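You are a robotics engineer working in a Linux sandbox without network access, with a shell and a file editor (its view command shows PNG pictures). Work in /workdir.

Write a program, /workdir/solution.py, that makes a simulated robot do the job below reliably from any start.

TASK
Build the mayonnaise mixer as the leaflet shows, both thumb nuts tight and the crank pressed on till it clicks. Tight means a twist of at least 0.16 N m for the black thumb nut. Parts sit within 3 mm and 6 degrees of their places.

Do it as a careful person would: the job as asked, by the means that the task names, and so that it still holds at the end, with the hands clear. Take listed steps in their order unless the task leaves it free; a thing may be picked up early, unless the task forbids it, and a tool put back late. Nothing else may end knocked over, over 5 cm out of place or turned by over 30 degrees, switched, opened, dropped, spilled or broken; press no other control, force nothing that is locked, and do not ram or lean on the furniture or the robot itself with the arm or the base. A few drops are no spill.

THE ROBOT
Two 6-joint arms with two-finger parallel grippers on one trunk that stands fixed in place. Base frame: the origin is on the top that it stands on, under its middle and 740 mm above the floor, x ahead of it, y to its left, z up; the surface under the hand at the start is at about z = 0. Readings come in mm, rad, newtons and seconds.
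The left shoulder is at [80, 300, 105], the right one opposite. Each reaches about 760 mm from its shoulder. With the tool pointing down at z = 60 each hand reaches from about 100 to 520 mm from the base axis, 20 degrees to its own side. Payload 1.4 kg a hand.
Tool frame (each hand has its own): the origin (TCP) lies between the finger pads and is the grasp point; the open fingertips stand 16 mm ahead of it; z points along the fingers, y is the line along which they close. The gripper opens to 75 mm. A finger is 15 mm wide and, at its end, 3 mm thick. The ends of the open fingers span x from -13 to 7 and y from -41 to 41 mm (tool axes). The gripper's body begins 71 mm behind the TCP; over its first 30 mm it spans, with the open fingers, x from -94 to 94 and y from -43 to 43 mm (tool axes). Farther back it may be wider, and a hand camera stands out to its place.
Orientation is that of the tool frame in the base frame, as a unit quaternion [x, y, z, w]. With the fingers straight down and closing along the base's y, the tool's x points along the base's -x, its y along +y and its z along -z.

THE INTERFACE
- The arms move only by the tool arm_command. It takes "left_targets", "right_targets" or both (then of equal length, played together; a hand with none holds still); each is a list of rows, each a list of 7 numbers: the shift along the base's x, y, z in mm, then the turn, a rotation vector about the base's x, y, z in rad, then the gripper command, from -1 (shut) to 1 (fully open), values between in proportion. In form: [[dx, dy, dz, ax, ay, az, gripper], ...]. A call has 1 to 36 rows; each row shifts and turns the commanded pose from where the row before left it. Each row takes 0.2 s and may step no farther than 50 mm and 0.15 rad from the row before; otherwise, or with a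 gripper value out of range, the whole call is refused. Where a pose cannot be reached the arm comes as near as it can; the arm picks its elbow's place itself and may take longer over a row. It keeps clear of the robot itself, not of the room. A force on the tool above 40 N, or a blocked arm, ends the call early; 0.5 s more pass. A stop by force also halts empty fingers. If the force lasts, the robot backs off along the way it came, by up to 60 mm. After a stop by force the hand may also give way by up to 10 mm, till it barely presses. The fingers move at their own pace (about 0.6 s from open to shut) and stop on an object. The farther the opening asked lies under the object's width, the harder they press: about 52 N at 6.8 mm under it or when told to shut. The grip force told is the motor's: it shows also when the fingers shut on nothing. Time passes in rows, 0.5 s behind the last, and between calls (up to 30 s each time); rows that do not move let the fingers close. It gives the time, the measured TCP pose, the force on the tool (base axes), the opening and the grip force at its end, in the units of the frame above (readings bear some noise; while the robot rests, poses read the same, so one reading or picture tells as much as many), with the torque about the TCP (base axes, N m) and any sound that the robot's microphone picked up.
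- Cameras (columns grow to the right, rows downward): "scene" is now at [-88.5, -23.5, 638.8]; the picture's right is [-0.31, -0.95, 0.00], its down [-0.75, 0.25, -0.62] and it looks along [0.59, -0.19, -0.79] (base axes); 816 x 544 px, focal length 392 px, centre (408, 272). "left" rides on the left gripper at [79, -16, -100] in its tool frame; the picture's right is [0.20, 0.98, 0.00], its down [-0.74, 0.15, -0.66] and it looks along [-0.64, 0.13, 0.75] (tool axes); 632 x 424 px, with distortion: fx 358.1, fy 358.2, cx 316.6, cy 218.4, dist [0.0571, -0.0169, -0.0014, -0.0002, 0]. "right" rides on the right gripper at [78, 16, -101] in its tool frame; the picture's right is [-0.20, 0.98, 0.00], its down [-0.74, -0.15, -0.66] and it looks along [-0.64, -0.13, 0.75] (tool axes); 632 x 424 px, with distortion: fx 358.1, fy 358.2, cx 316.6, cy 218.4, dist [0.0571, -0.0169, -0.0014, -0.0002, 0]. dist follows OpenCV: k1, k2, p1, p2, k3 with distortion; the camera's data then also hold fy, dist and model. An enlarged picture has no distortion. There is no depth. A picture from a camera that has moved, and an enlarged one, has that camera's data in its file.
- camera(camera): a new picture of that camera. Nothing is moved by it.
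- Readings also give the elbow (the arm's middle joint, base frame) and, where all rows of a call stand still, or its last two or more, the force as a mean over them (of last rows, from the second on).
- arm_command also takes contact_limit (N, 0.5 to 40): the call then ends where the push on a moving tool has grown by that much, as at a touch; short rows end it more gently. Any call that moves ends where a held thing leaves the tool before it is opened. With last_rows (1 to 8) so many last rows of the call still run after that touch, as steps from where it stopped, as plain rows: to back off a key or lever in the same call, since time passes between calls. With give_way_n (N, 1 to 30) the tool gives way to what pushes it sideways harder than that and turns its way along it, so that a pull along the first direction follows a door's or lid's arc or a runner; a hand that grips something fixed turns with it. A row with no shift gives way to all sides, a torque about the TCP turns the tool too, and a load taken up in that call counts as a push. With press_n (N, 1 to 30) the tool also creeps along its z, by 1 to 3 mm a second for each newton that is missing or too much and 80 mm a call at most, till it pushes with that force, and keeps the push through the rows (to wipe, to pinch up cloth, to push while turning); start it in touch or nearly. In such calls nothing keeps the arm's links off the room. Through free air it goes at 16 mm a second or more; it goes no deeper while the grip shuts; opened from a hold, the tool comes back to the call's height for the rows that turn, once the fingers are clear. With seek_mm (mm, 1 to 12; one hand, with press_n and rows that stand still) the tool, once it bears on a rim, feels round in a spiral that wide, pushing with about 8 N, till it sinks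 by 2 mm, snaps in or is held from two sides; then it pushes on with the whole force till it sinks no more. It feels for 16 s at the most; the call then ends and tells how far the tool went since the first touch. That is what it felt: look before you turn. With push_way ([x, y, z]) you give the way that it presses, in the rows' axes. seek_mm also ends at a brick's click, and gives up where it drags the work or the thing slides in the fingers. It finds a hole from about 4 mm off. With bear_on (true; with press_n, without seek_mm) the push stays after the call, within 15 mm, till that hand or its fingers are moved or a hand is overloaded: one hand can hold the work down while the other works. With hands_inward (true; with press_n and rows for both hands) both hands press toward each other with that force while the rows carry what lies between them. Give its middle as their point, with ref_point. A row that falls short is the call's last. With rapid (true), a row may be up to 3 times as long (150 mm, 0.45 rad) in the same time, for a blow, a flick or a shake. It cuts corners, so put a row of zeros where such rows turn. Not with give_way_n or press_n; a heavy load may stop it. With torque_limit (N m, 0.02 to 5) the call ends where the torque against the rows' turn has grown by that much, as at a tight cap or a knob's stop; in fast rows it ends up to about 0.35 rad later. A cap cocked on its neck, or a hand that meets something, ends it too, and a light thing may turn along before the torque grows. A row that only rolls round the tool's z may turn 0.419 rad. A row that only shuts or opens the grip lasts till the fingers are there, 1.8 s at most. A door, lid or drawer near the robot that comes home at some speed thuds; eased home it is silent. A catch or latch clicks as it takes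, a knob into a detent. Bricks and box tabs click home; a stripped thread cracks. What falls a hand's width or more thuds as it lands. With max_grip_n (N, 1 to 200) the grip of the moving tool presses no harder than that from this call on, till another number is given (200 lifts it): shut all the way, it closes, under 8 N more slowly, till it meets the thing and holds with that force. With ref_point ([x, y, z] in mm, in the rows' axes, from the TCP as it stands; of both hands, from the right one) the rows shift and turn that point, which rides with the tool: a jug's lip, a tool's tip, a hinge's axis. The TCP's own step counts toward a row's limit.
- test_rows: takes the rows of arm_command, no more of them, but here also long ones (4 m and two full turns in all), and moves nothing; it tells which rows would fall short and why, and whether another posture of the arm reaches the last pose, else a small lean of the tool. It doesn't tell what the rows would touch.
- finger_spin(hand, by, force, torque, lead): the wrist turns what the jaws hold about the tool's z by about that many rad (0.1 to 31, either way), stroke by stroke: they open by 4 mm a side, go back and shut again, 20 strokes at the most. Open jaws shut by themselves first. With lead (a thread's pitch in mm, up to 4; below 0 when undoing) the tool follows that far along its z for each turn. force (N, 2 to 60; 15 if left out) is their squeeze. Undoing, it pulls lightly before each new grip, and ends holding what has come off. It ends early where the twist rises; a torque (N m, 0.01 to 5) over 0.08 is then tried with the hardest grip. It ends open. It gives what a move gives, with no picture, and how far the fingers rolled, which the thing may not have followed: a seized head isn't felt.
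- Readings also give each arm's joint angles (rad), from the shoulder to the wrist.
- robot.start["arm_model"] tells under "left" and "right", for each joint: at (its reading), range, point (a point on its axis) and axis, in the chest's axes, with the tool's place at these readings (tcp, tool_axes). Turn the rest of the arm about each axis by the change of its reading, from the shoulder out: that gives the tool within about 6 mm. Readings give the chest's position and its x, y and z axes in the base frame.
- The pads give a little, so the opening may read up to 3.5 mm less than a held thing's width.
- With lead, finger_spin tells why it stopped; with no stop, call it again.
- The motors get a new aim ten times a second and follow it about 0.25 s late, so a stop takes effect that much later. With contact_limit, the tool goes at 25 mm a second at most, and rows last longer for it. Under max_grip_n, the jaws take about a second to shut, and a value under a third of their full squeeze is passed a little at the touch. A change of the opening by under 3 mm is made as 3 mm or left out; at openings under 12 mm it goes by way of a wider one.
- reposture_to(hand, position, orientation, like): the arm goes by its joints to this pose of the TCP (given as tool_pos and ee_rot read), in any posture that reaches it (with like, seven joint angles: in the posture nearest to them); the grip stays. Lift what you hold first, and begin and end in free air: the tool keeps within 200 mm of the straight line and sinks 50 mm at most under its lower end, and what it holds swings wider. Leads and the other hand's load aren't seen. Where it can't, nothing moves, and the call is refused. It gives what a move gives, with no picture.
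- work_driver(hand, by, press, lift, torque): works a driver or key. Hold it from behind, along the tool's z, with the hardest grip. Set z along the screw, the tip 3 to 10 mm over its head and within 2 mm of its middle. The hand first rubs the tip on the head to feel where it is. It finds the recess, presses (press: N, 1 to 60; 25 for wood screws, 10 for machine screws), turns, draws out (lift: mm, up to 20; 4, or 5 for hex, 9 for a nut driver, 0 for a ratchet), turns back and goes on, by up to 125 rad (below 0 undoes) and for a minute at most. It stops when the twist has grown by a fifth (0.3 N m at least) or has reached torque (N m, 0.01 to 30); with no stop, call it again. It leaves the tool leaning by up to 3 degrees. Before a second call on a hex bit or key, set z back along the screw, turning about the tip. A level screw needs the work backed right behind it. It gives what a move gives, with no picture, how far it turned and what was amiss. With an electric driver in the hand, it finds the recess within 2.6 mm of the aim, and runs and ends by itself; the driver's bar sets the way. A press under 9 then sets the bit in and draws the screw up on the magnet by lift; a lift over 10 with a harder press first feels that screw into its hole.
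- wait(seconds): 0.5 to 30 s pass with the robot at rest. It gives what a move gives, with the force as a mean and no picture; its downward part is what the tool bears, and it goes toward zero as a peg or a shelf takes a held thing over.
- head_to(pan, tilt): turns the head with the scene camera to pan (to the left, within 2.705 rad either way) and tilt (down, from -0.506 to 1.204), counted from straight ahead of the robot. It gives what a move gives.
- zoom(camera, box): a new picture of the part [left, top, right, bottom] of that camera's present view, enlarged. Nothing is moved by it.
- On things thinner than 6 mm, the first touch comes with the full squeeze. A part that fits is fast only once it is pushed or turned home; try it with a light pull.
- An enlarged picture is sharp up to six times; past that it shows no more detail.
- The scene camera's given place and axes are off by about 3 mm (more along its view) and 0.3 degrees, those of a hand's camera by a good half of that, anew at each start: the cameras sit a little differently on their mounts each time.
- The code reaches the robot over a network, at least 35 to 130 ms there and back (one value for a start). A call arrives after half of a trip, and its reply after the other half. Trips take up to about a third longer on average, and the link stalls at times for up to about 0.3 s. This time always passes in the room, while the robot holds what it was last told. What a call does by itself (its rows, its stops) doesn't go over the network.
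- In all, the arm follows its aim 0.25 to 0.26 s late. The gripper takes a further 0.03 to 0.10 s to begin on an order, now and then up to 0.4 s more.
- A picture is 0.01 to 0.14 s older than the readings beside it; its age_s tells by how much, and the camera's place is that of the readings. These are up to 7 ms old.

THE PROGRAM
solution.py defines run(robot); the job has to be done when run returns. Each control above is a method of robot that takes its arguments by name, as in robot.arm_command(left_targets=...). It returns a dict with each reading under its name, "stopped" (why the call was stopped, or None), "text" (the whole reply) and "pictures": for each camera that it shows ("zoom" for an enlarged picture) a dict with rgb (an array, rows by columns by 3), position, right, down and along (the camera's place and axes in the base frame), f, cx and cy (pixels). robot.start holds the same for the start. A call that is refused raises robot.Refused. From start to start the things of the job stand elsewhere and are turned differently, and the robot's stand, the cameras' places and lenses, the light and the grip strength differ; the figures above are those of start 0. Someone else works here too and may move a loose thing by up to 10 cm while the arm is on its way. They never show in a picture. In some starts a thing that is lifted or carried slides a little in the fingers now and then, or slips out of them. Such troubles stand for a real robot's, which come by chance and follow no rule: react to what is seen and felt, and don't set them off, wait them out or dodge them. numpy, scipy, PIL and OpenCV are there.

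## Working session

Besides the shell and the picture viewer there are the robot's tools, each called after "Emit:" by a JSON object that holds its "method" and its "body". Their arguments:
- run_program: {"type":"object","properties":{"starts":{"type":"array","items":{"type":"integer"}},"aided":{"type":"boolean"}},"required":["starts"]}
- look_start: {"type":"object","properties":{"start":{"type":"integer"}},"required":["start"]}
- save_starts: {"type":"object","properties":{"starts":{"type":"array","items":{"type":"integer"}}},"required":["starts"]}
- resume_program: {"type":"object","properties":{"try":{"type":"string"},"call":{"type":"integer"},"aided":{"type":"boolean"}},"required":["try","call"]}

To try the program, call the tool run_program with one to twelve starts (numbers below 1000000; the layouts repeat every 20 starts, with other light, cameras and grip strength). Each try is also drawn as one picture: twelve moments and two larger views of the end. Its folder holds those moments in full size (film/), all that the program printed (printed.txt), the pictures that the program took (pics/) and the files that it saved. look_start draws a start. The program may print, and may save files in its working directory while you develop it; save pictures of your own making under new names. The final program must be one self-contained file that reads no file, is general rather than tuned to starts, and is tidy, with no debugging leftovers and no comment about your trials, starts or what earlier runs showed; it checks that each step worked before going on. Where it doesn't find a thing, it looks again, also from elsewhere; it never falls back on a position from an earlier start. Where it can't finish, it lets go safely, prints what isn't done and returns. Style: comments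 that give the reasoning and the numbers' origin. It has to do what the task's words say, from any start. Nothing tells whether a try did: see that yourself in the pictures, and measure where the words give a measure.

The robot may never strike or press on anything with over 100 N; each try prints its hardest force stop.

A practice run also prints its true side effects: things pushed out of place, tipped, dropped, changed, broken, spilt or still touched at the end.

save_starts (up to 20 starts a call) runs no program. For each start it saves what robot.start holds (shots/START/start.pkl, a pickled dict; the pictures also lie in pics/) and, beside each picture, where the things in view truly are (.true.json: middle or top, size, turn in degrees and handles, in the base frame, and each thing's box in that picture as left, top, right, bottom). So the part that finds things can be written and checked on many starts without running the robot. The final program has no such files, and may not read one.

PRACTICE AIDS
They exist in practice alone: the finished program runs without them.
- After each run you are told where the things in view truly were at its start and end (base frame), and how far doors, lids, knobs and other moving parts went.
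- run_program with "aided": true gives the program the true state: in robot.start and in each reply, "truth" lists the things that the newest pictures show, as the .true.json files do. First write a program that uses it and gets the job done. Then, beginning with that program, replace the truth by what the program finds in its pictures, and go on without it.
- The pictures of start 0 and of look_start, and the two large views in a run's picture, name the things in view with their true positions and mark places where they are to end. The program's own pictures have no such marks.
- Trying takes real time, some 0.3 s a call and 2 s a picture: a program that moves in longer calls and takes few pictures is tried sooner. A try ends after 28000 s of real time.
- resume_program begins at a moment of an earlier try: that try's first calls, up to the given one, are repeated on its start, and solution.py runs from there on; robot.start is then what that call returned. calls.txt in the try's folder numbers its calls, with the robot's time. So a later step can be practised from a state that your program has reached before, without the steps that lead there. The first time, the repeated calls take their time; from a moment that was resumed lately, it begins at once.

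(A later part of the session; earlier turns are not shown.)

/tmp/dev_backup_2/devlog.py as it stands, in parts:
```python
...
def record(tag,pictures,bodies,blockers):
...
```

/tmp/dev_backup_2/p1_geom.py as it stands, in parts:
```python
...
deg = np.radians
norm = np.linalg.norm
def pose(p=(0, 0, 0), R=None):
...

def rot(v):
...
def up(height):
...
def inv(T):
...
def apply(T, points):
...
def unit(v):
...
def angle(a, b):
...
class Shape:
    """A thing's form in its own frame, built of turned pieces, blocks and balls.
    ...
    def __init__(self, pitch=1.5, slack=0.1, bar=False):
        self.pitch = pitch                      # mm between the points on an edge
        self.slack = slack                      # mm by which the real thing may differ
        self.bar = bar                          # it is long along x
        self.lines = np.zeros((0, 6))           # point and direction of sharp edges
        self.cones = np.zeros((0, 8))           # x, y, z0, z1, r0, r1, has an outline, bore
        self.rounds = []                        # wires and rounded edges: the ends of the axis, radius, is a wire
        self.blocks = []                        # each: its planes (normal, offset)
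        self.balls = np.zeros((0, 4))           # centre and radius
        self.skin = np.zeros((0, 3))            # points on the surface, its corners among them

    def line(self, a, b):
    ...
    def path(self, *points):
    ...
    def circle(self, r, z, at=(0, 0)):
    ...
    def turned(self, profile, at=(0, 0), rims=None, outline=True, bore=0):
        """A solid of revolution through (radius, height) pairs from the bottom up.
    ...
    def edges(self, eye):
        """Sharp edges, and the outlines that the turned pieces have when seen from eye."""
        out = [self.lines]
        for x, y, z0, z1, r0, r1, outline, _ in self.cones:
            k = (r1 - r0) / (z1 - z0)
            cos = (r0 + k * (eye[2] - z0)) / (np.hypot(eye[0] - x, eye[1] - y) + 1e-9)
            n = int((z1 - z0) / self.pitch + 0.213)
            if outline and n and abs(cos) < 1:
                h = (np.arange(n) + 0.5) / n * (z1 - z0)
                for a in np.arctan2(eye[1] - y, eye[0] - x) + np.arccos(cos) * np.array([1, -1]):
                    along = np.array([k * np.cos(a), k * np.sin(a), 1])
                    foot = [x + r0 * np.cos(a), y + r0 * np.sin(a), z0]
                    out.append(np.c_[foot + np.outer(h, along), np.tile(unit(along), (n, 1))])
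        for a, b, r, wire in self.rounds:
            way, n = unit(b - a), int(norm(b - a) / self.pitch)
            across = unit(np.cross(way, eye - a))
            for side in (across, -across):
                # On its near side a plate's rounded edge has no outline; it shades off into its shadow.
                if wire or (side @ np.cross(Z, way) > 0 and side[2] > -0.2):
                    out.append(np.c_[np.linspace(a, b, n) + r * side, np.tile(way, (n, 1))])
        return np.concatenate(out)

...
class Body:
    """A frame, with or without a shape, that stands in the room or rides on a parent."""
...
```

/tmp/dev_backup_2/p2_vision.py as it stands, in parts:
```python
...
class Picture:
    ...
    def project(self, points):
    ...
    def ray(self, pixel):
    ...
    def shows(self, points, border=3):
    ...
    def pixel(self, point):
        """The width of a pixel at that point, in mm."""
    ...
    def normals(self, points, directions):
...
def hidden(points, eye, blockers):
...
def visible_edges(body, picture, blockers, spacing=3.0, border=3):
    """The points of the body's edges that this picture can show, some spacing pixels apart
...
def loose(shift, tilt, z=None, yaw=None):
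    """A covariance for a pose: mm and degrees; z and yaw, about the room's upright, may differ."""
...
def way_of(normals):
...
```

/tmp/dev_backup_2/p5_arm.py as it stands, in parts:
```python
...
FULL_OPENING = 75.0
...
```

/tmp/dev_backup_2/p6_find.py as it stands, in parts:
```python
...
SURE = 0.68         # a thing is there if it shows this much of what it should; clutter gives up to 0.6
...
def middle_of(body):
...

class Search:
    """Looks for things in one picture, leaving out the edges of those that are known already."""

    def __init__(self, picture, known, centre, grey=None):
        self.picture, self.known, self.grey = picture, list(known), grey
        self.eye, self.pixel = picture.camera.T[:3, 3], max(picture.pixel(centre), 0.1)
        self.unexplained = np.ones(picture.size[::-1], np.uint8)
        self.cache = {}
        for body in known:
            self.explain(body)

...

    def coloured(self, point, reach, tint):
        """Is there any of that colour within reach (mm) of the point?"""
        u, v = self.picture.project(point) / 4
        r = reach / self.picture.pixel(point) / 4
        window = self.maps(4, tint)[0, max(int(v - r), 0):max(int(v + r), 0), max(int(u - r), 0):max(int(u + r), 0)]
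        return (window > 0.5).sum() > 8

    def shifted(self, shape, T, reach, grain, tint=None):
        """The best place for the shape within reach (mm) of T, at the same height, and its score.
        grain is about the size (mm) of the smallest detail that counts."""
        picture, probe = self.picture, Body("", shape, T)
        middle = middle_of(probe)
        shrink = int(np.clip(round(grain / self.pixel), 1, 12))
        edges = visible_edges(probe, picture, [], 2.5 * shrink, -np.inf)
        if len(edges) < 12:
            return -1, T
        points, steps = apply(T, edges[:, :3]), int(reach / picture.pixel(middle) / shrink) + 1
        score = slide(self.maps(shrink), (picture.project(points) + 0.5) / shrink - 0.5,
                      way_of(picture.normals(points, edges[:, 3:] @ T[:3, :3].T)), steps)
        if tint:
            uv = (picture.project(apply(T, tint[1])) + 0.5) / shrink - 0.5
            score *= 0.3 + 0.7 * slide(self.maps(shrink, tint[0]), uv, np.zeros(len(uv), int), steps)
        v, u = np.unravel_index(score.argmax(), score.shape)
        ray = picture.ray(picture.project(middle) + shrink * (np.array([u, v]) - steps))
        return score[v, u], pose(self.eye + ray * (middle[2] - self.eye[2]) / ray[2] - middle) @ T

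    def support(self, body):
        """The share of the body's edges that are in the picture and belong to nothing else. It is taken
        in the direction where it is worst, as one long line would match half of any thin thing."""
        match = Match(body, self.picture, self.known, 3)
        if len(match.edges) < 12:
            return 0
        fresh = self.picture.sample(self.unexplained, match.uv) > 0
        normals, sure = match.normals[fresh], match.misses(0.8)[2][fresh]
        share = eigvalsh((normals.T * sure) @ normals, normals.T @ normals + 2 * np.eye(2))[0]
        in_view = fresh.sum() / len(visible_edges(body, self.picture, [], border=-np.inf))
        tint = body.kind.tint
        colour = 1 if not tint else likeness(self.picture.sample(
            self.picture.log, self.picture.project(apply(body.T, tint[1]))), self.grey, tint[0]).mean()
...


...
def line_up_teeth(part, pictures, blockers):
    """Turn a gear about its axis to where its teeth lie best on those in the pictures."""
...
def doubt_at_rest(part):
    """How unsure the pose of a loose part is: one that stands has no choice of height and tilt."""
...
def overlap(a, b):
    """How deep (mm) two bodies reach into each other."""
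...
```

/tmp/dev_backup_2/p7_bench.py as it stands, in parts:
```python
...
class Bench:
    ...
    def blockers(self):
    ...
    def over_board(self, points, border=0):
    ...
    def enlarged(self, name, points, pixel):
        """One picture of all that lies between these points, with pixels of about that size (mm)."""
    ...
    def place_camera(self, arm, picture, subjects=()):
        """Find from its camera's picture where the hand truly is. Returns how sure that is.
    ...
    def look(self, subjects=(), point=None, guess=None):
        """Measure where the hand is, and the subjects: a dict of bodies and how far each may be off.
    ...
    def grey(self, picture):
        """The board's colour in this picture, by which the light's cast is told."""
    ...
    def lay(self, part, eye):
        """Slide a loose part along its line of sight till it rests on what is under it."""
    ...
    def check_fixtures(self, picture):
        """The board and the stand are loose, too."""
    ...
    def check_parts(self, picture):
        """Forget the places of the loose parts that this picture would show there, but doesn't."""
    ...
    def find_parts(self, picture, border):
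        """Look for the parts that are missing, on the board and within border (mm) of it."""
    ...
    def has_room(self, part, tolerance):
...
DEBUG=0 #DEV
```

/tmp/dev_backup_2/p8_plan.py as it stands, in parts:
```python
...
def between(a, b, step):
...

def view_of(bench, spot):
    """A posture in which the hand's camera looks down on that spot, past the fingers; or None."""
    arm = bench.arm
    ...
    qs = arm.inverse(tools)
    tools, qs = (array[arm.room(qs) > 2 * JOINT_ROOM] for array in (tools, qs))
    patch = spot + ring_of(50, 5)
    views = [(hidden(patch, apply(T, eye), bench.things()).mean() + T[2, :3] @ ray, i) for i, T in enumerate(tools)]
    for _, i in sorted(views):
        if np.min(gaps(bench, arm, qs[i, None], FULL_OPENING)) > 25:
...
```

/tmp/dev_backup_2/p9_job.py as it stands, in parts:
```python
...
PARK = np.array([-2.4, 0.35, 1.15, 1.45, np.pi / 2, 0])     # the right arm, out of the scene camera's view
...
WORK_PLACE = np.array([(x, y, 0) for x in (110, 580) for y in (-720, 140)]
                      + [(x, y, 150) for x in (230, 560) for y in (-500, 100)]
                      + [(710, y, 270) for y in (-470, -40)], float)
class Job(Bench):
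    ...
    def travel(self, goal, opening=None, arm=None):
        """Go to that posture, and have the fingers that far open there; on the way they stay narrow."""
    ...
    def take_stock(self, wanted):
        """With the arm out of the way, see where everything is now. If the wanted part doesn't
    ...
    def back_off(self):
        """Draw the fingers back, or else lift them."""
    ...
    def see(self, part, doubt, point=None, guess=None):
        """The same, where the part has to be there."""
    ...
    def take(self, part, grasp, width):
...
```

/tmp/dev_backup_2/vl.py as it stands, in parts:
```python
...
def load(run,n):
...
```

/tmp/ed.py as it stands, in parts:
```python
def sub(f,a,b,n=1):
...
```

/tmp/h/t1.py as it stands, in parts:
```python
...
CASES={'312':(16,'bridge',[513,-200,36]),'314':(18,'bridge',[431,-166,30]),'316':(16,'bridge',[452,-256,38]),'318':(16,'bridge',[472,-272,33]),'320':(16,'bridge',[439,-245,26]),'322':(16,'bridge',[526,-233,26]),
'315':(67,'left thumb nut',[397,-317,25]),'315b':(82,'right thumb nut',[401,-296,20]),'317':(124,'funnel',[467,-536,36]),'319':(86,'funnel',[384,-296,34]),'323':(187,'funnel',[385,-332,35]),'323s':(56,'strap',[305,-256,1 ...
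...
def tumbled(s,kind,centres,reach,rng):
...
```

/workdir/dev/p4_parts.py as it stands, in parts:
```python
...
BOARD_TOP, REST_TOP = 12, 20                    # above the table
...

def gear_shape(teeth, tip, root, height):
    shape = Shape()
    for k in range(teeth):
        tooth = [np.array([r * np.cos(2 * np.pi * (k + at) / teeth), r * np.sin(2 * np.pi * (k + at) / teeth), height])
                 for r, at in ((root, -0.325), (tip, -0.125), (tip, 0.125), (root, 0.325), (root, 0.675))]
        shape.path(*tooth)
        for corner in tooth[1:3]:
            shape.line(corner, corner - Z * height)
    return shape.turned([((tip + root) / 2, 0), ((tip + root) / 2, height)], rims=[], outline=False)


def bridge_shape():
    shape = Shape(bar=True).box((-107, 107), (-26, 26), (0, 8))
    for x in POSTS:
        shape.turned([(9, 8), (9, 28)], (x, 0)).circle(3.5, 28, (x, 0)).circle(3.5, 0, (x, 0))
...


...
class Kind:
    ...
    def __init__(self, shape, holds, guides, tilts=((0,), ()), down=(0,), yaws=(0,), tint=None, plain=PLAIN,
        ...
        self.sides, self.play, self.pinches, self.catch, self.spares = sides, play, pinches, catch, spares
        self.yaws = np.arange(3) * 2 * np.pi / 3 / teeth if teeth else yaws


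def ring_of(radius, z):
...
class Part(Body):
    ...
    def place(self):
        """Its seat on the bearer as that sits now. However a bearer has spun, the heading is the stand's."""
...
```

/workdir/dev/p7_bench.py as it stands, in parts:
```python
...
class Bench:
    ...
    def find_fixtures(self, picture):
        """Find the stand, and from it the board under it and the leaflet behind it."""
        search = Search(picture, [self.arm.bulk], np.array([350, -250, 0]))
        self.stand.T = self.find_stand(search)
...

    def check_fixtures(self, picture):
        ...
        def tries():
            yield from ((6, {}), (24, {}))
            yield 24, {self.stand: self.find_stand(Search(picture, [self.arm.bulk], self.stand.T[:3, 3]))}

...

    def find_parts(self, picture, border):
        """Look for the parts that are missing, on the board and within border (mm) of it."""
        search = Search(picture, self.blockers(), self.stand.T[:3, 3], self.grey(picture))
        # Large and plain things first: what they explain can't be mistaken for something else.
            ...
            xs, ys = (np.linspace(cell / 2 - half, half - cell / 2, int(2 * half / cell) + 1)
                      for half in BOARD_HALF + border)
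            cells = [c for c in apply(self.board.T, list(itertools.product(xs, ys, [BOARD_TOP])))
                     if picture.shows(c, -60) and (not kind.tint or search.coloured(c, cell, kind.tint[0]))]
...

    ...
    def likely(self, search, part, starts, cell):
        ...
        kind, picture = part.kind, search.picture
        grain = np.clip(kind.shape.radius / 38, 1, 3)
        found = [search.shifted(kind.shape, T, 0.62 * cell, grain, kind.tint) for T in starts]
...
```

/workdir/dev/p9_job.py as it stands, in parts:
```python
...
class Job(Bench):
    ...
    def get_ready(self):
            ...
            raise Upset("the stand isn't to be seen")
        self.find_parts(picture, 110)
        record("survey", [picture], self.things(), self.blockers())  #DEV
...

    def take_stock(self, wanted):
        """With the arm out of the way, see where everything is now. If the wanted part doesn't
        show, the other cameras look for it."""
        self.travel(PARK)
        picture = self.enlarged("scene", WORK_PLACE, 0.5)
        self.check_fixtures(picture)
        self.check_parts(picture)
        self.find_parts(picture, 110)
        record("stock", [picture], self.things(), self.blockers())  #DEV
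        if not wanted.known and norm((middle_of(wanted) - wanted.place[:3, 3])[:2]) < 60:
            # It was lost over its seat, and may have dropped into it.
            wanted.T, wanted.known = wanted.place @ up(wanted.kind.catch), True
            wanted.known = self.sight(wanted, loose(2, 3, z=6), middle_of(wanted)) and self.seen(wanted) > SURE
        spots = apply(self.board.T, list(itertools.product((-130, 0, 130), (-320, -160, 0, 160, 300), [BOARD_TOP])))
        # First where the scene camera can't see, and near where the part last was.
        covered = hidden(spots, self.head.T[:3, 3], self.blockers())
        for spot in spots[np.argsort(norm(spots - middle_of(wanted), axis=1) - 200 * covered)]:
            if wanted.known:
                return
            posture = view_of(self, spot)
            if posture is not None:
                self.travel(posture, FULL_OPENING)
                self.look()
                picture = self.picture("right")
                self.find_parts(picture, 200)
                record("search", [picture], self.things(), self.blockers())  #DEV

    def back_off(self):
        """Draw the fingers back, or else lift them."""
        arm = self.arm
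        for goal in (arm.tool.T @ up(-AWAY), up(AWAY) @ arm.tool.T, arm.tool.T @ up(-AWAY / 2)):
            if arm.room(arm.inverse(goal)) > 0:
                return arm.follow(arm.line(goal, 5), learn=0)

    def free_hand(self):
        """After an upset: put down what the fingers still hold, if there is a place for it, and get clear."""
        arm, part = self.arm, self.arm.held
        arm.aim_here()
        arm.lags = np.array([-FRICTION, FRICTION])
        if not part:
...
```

```bash
cd /tmp; cat > /tmp/e2.py <<'E'
from ed import *
sub('p1_geom.py','''        self.lines = np.zeros((0, 6))           # point and direction of sharp edges
''','''        self.lines = np.zeros((0, 6))           # point and direction of sharp edges
        self.under = np.zeros((0, 6))           # more of them, which only count when it is seen from below
''')
sub('p1_geom.py','''        out = [self.lines]
''','''        out = [self.lines] + [self.under] * bool(eye[2] < 0)
''')
between('p4_parts.py','def gear_shape','def bridge_shape','''def gear_shape(teeth, tip, root, height):
    shape, under = Shape(), Shape().circle(4.2, 0)
    for k in range(teeth):
        tooth = np.array([(r * np.cos(2 * np.pi * (k + at) / teeth), r * np.sin(2 * np.pi * (k + at) / teeth), 0)
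                          for r, at in ((root, -0.325), (tip, -0.125), (tip, 0.125), (root, 0.325), (root, 0.675))])
        shape.path(*(tooth + Z * height))
        under.path(*tooth)
        for corner in tooth[1:3]:
            shape.line(corner + Z * height, corner)
    shape.under = under.lines
    return shape.turned([((tip + root) / 2, 0), ((tip + root) / 2, height)], rims=[], outline=False)


''')
sub('p4_parts.py','''        self.yaws = np.arange(3) * 2 * np.pi / 3 / teeth if teeth else yaws
''','''        self.yaws = np.arange(3) * 2 * np.pi / 3 / teeth if teeth else yaws
        self.grain = np.clip(shape.radius / 38, 1, 3)       # mm: the smallest detail that counts in a search
''')
sub('p6_find.py','''    def __init__(self, picture, known, centre, grey=None):
        self.picture, self.known, self.grey = picture, list(known), grey
        self.eye, self.pixel = picture.camera.T[:3, 3], max(picture.pixel(centre), 0.1)
''','''    def __init__(self, picture, known, grey=None):
        self.picture, self.known, self.grey, self.eye = picture, list(known), grey, picture.camera.T[:3, 3]
''')
sub('p6_find.py','''        shrink = int(np.clip(round(grain / self.pixel), 1, 12))
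        edges = visible_edges(probe, picture, [], 2.5 * shrink, -np.inf)
''','''        shrink = self.shrink(middle, grain)
        edges = visible_edges(probe, picture, [], 2.5 * shrink, -np.inf)
''')
sub('p6_find.py','''    def coloured(self''','''    def shrink(self, point, grain):
        return int(np.clip(round(grain / max(self.picture.pixel(point), 0.1)), 1, 12))

    def coloured(self''')
sub('p6_find.py','''    def support(self, body):''','''    def tumbled(self, kind, middles):
        """The likeliest poses of a part that may lie anyhow within 8 degrees of view of one of these points.
        Axes are drawn at random, about 12 degrees apart, and then again round the best ones."""
        shape, rng = kind.shape, np.random.default_rng(0)

        def tried(R, middle, reach, coarse):
            score, T = self.shifted(shape, pose(middle - R @ shape.middle, R), reach, coarse * kind.grain, kind.tint)
            # Seen edge on, a part would match any long line, so the more of it shows, the more it counts.
            outline = cv2.convexHull(self.picture.project(apply(T, shape.skin)).astype(np.float32))
            return score * np.sqrt(cv2.contourArea(outline)) * self.picture.pixel(apply(T, shape.middle)), T

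        found = [tried(R, middle, 0.14 * norm(middle - self.eye), 2) for middle in middles
                 for R in Rotation.from_quat(rng.normal(size=(300 if kind.spins else 2000, 4))).as_matrix()]
        for count, spread, coarse in ((60, 0.15, 1.4), (25, 0.06, 1)):
            found = [tried(rot(rng.normal(0, spread, 3)) @ T[:3, :3], apply(T, shape.middle), 10, coarse)
                     for T in itertools.islice(distinct(kind, found), count) for _ in range(25)]
        return itertools.islice(distinct(kind, found), 12)

    def best_shift(self, body, shifts):
        """The one of these shifts at which the body's edges lie best on the picture's."""
        picture, shrink = self.picture, self.shrink(middle_of(body), 2 * body.kind.grain)
        edges = visible_edges(body, picture, [], 2 * shrink, -np.inf)
        points, maps = apply(body.T, edges[:, :3]), self.maps(shrink)
        layers = way_of(picture.normals(points, edges[:, 3:] @ body.T[:3, :3].T))
        u, v = ((picture.project(points + shifts[:, None]) + 0.5) // shrink).astype(int).transpose(2, 0, 1)
        inside = picture.shows(points + shifts[:, None], shrink + 1)
        return shifts[(inside * maps[layers, v * inside, u * inside]).sum(1).argmax()]

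    def support(self, body):''')
sub('p6_find.py','''class Search:''','''def distinct(kind, found):
    """The poses out of these (score, pose), the best first, without those that are much like a better one."""
    seen = []
    for _, T in sorted(found, key=lambda item: -item[0]):
        # Where its middle is, and where the ends of 30 mm long axes are; a round part has only one that matters.
        marks = np.r_[apply(T, kind.shape.middle), 30 * T[:3, 2], 30 * T[:3, 0] * (not kind.spins)]
        if not seen or norm(seen - marks, axis=1).min() > 12:
            seen.append(marks)
            yield T


class Search:''')
sub('p7_bench.py','Search(picture, [self.arm.bulk], np.array([350, -250, 0]))','Search(picture, [self.arm.bulk])')
sub('p7_bench.py','Search(picture, [self.arm.bulk], self.stand.T[:3, 3])','Search(picture, [self.arm.bulk])')
sub('p7_bench.py','Search(picture, self.blockers(), self.stand.T[:3, 3], self.grey(picture))','Search(picture, self.blockers(), self.grey(picture))')
between('p7_bench.py','''        grain = np.clip(kind.shape.radius / 38, 1, 3)''','DEBUG=0','''        found = [search.shifted(kind.shape, T, 0.62 * cell, kind.grain, kind.tint) for T in starts]
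        scored = []
        for T in itertools.islice(distinct(kind, found), 100):
            part.T = T
            if not self.has_room(part, 6) or hidden(apply(T, kind.shape.skin), search.eye, search.known).mean() > 0.8:
                continue
            for reach in (8 * kind.grain, 6, 4):
                self.lay(part, search.eye)
                fit([picture], [part], {part: doubt_at_rest(part)}, search.known, reach)
                line_up_teeth(part, [picture], search.known)
            scored.append((search.support(part), part.T))
            if len(scored) == 10:
                break
        return scored


class Hunt:
    """The search for one part that is lost. After a fall it may lie anyhow and on top of anything, which
    one picture can't tell. So what one suggests is only believed once another, from elsewhere, bears it out."""

    def __init__(self, bench, part, likely):
        self.bench, self.part, self.likely = bench, part, likely
        self.searches, self.guesses, self.followed = [], [], []
        self.best = 0, part.T

    def middles(self, picture):
        """Points 11 degrees of view apart where the part may be: on and round the board, or up on the stand."""
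        bench, eye = self.bench, picture.camera.T[:3, 3]
        counts = np.ceil(picture.size / picture.f / 0.2)
        rays = np.array([picture.ray(picture.size * (np.array(ij) + 0.5) / counts)
                         for ij in np.ndindex(*counts.astype(int))])
        low, *high = (eye + rays * (z - eye[2]) / rays[:, 2:] for z in (30, 100, 170))
        high = np.concatenate(high)
        points = np.r_[low[bench.over_board(low, -250)],
                       high[(abs(apply(inv(bench.stand.T), high)[:, :2]) < (170, 100)).all(1)]]
        return points[picture.shows(points)]

    def add(self, picture):
        bench, part, tint = self.bench, self.part, self.part.kind.tint
        # The arm moves on, so the picture keeps the camera's place and the arm's as they were.
        picture.camera, *arms = (Body(b.name, b.shape, b.T, grow=b.grow)
                                 for b in (picture.camera, bench.arm.bulk, bench.watcher.bulk))
        search = Search(picture, bench.things() + arms, bench.grey(picture))
        middles = [middle for middle in self.middles(picture)
                   if not tint or search.coloured(middle, 0.14 * norm(middle - search.eye), tint[0])]
        for T in [*self.likely, *search.tumbled(part.kind, middles)]:
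            score = self.fit(T, [search])
            if score > 0.45:
                self.guesses.append((score, part.T, search))
                if DEBUG: print('      guess', round(score, 2), middle_of(part).round(), round(np.degrees(angle(part.T[:3, 2], Z))))  #DEV
        self.searches.append(search)
        for (_, T, first), second in itertools.product(self.guesses, self.searches):
            if search in (first, second):
                self.check(T, first, second)

    def fit(self, T, searches):
        """Fit the part from there to these pictures. Returns its support, with the worst counted twice."""
        part, pictures, things = self.part, [search.picture for search in searches], self.bench.things()
        part.T = T
        for reach in (8 * part.kind.grain, 6, 4):
            fit(pictures, [part], {part: loose(4, 8)}, things, reach)
            line_up_teeth(part, pictures, things)
        supports = [search.support(part) for search in searches]
        self.supports = np.round(supports, 2)  #DEV
        return np.mean([*supports, min(supports)])

    def check(self, T, first, second):
        """The first picture leaves open how far off the part is; the second has to show it on that line."""
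        part = self.part
        part.T = T
        middle = middle_of(part)
        if angle(middle - first.eye, middle - second.eye) > deg(15) and second.picture.shows(middle, -50):
            shifts = np.outer(np.arange(-80, 81, 1.5), unit(middle - first.eye))
            score = self.fit(pose(second.best_shift(part, shifts)) @ T, [first, second])
            # Things don't reach into each other, which also tells a nut's top from its underside.
            deep = max(overlap(part, other) for other in self.bench.things()) if not part.threaded else 0
            if score > 0.5: print('      pair', first.picture.camera.name, second.picture.camera.name, self.supports, round(score, 2), middle_of(part).round(), round(np.degrees(angle(part.T[:3, 2], Z))), 'deep', round(deep, 1))  #DEV
            self.best = max(self.best, (score - 0.03 * np.clip(deep - 1.5, 0, 8), part.T), key=lambda item: item[0])

    def lead(self):
        """Where the best guess that hasn't been followed up yet puts the part, and the eye that saw it; or None."""
        for score, T, search in sorted(self.guesses, key=lambda guess: -guess[0]):
            middle = apply(T, self.part.shape.middle)
            if score > SURE and sum(norm(middle - other) < 50 for other in self.followed) < 2:
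                self.followed.append(middle)
                return middle, search.eye
''')
between('p9_job.py','''    def take_stock(self, wanted):''','''    def back_off(self):''','''    def take_stock(self, wanted):
        """With the arm out of the way, see where everything is now."""
        self.travel(PARK)
        picture = self.enlarged("scene", WORK_PLACE, 0.5)
        self.check_fixtures(picture)
        self.check_parts(picture)
        lost = not wanted.known
        self.find_parts(picture)
        record("stock", [picture], self.things(), self.blockers())  #DEV
        if lost:
            self.hunt(wanted, picture)

    def hunt(self, part, picture):
        """Look for the part with the two far cameras, and then with the hand's: where a picture
        suggests it, else near where it last was and where the scene camera can't see."""
        last, part.known = middle_of(part), False
        hunt = Hunt(self, part, [part.T, part.place @ up(part.kind.catch)])       # it may have dropped into its seat
        hunt.add(picture)
        self.watcher.take(self.arm.reply)
        if self.place_camera(self.watcher, self.picture("left")) > 0.5:
            hunt.add(self.enlarged("left", WORK_PLACE, 0.5))
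            record("search left", [hunt.searches[-1].picture], self.things(), self.blockers())  #DEV
        spots = apply(self.board.T, list(itertools.product((-150, 0, 150), (-340, -170, 0, 170, 340), [BOARD_TOP])))
        covered = hidden(spots, self.head.T[:3, 3], self.blockers())
        spots = sorted(zip(norm(spots - last, axis=1) - 200 * covered, spots), key=lambda item: item[0])
        for _ in range(len(spots) + 6):
            if hunt.best[0] > SURE or not spots:
                break
            spot, other_eye = hunt.lead() or (spots.pop(0)[1], None)
            posture = view_of(self, spot, other_eye)
            if posture is not None:
                self.travel(posture, FULL_OPENING)
                self.look()
                hunt.add(self.enlarged("right", spot + ring_of(150, 0), 0.5))
                record("search", [hunt.searches[-1].picture], self.things(), self.blockers())  #DEV
        part.T, part.known = hunt.best[1], hunt.best[0] > SURE
        print('   hunt', part.name, len(hunt.searches), round(hunt.best[0], 2), middle_of(part).round(), round(np.degrees(angle(part.T[:3, 2], Z))))  #DEV

''')
sub('p9_job.py','self.find_parts(picture, 110)','self.find_parts(picture)')
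sub('p7_bench.py','''    def find_parts(self, picture, border):
        """Look for the parts that are missing, on the board and within border (mm) of it."""''','''    def find_parts(self, picture):
        """Look for the parts that are missing, lying as they do by themselves on the board or within 110 mm of it."""''')
sub('p7_bench.py','BOARD_HALF + border)\n            cells','BOARD_HALF + 110)\n            cells')
sub('p8_plan.py','''def view_of(bench, spot):
    """A posture in which the hand's camera looks down on that spot, past the fingers; or None."""''','''def view_of(bench, spot, other_eye):
    """A posture in which the hand's camera looks down on that spot, past the fingers, and from
    another side than the other eye, if that is given; or None."""''')
sub('p8_plan.py','''    patch = spot + ring_of(50, 5)
    views = [(hidden(patch, apply(T, eye), bench.things()).mean() + T[2, :3] @ ray, i) for i, T in enumerate(tools)]
''','''    patch = spot + ring_of(50 if other_eye is None else 20, 5)
    views = [(hidden(patch, apply(T, eye), bench.things()).mean() + T[2, :3] @ ray
              + (other_eye is not None and angle(apply(T, eye) - spot, other_eye - spot) < deg(25)), i)
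             for i, T in enumerate(tools)]
''')
E
python /tmp/e2.py; sed -i 's/b.find_parts(pics\[0\],110)/b.find_parts(pics[0])/' /tmp/tsurvey.py
cat > /tmp/h/t3.py <<'E'
import sys; sys.path.insert(0,'/tmp/h')
from t1 import *
import p7_bench
p7_bench.DEBUG='d' in sys.argv
for case in [a for a in sys.argv[1:] if a!='d']:
    b,part,pic,arms=bench(case); t=time.time(); n=CASES[case][0]; print('==',case,part.name,CASES[case][2])
    hunt=Hunt(b,part,[part.place@up(part.kind.catch)])
    ns=[n]
    while len(ns)<7 and glob.glob(f'/workdir/runs/033_start{case[:3]}/looks/{ns[-1]+2:03d}_search.pkl'): ns.append(ns[-1]+2)
    for k in ns:
        d,allb,bodies,arms,pics=load('033_start'+case[:3],k); b.arm.bulk,b.watcher.bulk=arms
        hunt.add(pics[0]); part.T=hunt.best[1]
        print('  picture',k,'%.0fs'%(time.time()-t),round(hunt.best[0],2),middle_of(part).round(),round(np.degrees(angle(part.T[:3,2],Z))),flush=True)
        if hunt.best[0]>SURE: break
E
cd /workdir; export OMP_NUM_THREADS=1; (timeout 550 python /tmp/h/t3.py 312 314 316 320 322 318 > /tmp/h/a.txt 2>&1 &  timeout 550 python /tmp/h/t3.py d 315 315b 317 319 323 > /tmp/h/b.txt 2>&1; wait); cat /tmp/h/a.txt /tmp/h/b.txt | cut -c1-130 | head -150
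```

```text
== 312 bridge [513, -200, 36]
  picture 16 66s 0 [  0. -11.  14.] 0
  picture 18 213s 0.11 [ 213. -220.   94.] 62
      pair scene camera right camera [1.14 0.98] 1.03 [ 510. -200.   36.] 130 deep 0.3
      pair scene camera right camera [1.14 0.97] 1.03 [ 510. -200.   36.] 130 deep 0.3
      pair scene camera right camera [1.14 0.99] 1.04 [ 510. -200.   36.] 130 deep 0.3
      pair scene camera right camera [0.62 0.52] 0.55 [ 482. -191.   32.] 51 deep 5.4
      pair scene camera right camera [0.62 0.53] 0.56 [ 482. -191.   32.] 51 deep 5.4
      pair scene camera right camera [0.61 0.51] 0.55 [ 482. -191.   32.] 51 deep 5.4
      pair scene camera right camera [0.62 0.52] 0.55 [ 482. -191.   32.] 51 deep 5.4
      pair right camera scene camera [0.98 1.14] 1.03 [ 510. -200.   36.] 130 deep 0.3
      pair right camera scene camera [0.52 0.62] 0.55 [ 482. -191.   32.] 51 deep 5.4
      pair right camera scene camera [0.62 0.77] 0.67 [ 497. -195.   20.] 130 deep 13.9
  picture 20 334s 1.04 [ 510. -200.   36.] 130
== 314 bridge [431, -166, 30]
  picture 18 69s 0 [  0. -11.  14.] 0
  picture 20 205s 0.24 [ 355. -297.   71.] 169
== 315 left thumb nut [397, -317, 25]
      guess 0.65 [191. -40. 170.] 8
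      guess 0.67 [ 491. -551.   30.] 54
      guess 0.63 [ 425. -491.   99.] 51
      guess 0.6 [ 421. -491.   98.] 22
      guess 0.66 [ 363. -436.  172.] 51
      guess 0.46 [ 426. -491.   97.] 47
      guess 0.62 [190. -40. 172.] 31
      guess 0.61 [230. -37.  98.] 21
      guess 0.74 [ 490. -551.   30.] 52
      guess 0.62 [191. -38. 168.] 17
      guess 0.47 [229. -39.  99.] 14
      guess 0.54 [ 488. -555.   31.] 63
  picture 67 15s 0 [0. 0. 8.] 0
      guess 0.94 [ 398. -321.   27.] 22
      guess 0.97 [ 397. -320.   29.] 157
      guess 0.91 [ 395. -325.   37.] 16
      guess 0.83 [ 396. -323.   30.] 18
      guess 0.95 [ 396. -324.   37.] 25
      guess 0.79 [ 396. -323.   34.] 169
      guess 0.96 [ 396. -324.   37.] 24
      guess 0.88 [ 395. -323.   31.] 23
      guess 0.84 [ 397. -323.   32.] 52
      guess 0.89 [ 397. -323.   35.] 27
      guess 0.84 [ 396. -324.   36.] 158
      guess 0.64 [ 384. -344.   98.] 162
  picture 69 35s 0.31 [ 393. -331.   55.] 23
== 315b right thumb nut [401, -296, 20]
      guess 0.55 [192. -40. 168.] 16
      guess 0.69 [ 492. -552.   29.] 52
      guess 0.67 [ 426. -491.   98.] 52
      guess 0.82 [ 426. -492.  102.] 50
      guess 0.59 [ 426. -492.   98.] 51
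      guess 0.53 [ 253. -491.  102.] 52
      guess 0.58 [191. -39. 173.] 10
      guess 0.47 [ 209. -428.  169.] 15
      guess 0.67 [ 492. -550.   30.] 54
  picture 82 15s 0 [0. 0. 8.] 0
      guess 0.92 [ 396. -321.   29.] 158
      guess 0.95 [ 398. -321.   27.] 23
      guess 0.84 [ 396. -323.   30.] 9
      guess 0.84 [ 396. -325.   33.] 28
      guess 0.76 [ 396. -323.   34.] 174
      guess 0.87 [ 396. -324.   37.] 25
      guess 0.82 [ 395. -324.   34.] 16
      guess 0.8 [ 396. -325.   37.] 158
      guess 0.8 [ 397. -323.   32.] 49
      guess 0.8 [ 396. -322.   34.] 62
      guess 0.78 [ 396. -322.   32.] 60
      guess 0.91 [ 396. -321.   29.] 159
  picture 84 38s 0.3 [ 391. -462.  140.] 51
== 317 funnel [467, -536, 36]
      guess 1.18 [ 467. -543.   33.] 90
      guess 0.49 [276.  38.  32.] 28
      guess 0.51 [277. -41.  30.] 28
      guess 0.46 [271. -34.  33.] 22
      guess 0.47 [279. -50.  33.] 35
      guess 0.46 [285.  31.  31.] 39
      guess 0.49 [ 406. -484.  100.] 88
      guess 0.48 [267.  30.  30.] 15
      guess 0.47 [294.  36.  28.] 51
      guess 0.53 [291. -32.  30.] 54
      guess 0.51 [263. -43.  27.] 9
  picture 124 18s 0 [ 0.  0. 36.] 0
      guess 0.63 [ 567. -173.   35.] 89
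  picture 126 41s 0.03 [ 574. -177.   18.] 95
      guess 0.83 [ 464. -541.   37.] 91
      guess 0.54 [ 326. -307.   31.] 102
      guess 0.47 [ 128. -307.   29.] 108
      pair scene camera right camera [1.13 0.73] 0.86 [ 465. -541.   36.] 91 deep 0.2
      pair right camera scene camera [0.73 1.15] 0.87 [ 465. -541.   36.] 91 deep 0.4
  picture 128 73s 0.87 [ 465. -541.   36.] 91
== 319 funnel [384, -296, 34]
      guess 0.47 [275.  41.  30.] 26
      guess 0.46 [272. -39.  33.] 25
      guess 0.46 [274. -49.  33.] 32
      guess 0.5 [254. -40.  23.] 6
      guess 0.48 [277.  51.  30.] 38
      guess 0.47 [293. -37.  30.] 62
      guess 0.48 [265.  46.  32.] 22
  picture 86 18s 0 [ 0.  0. 36.] 0
      guess 0.95 [ 382. -297.   35.] 84
      guess 0.5 [  69. -307.   29.] 141
  picture 88 51s 0.24 [ 393. -329.   98.] 87
      guess 0.53 [ 407. -323.   32.] 61
      guess 0.45 [ 374. -308.   29.] 92
      pair right camera right camera [0.96 0.9 ] 0.92 [ 381. -296.   33.] 85 deep 1.3
  picture 90 75s 0.92 [ 381. -296.   33.] 85
== 323 funnel [385, -332, 35]
      guess 0.56 [278. -37.  32.] 22
      guess 0.52 [277. -42.  31.] 23
      guess 0.54 [283. -28.  29.] 32
      guess 0.46 [279.  43.  33.] 24
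      guess 0.54 [289. -44.  31.] 42
      guess 0.55 [301. -36.  33.] 62
      guess 0.56 [272. -28.  27.] 19
      guess 0.54 [266. -37.  30.] 7
      guess 0.47 [292.  34.  32.] 40
      guess 0.5 [285. -53.  31.] 39
  picture 187 20s 0 [ 0.  0. 36.] 0
      guess 0.67 [539. 227.  30.] 43
      guess 0.61 [526. 225.  31.] 40
      guess 0.6 [535. 206.  39.] 28
      guess 0.58 [537. 198.  36.] 22
  picture 189 38s 0 [ 0.  0. 36.] 0
      guess 0.57 [ 334. -205.   27.] 112
  picture 191 61s 0 [ 0.  0. 36.] 0
      guess 0.47 [517. 153.  33.] 27
      guess 0.47 [527. 172.  33.] 27
  picture 193 83s 0.18 [315.  39.  -2.] 43
      guess 0.48 [301. -45.  21.] 14
      guess 0.57 [283. -43.  27.] 46
      guess 0.55 [305. -37.  23.] 8
      guess 0.5 [302. -25.  22.] 30
      guess 0.56 [287. -28.  27.] 45
      guess 0.49 [293. -39.  25.] 25
      guess 0.52 [293. -54.  32.] 37
      guess 0.57 [304. -56.  22.] 26
      guess 0.53 [320. -38.  32.] 13
      pair scene camera right camera [0.58 0.59] 0.59 [293. -37. -22.] 1 deep 19.4
      pair right camera scene camera [0.57 0.52] 0.53 [288. -24. -13.] 22 deep 24.7
      pair right camera scene camera [0.63 0.68] 0.65 [297. -33. -19.] 8 deep 17.6
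  picture 195 118s 0.41 [297. -33. -19.] 8
      guess 1.01 [ 390. -329.   34.] 59
      guess 0.59 [ 389. -326.   22.] 38
      guess 0.74 [ 391. -331.   38.] 71
      pair right camera scene camera [1.03 0.38] 0.6 [ 390. -329.   34.] 59 deep 0.6
      pair right camera scene camera [1.04 0.35] 0.58 [ 390. -329.   34.] 59 deep 0.6
  picture 197 152s 0.6 [ 390. -329.   34.] 59
      guess 0.82 [ 389. -329.   34.] 58
      guess 0.51 [ 386. -332.   23.] 40
      guess 0.67 [ 392. -329.   36.] 74
      pair right camera right camera [1.   0.81] 0.87 [ 390. -329.   35.] 58 deep 0.3
```

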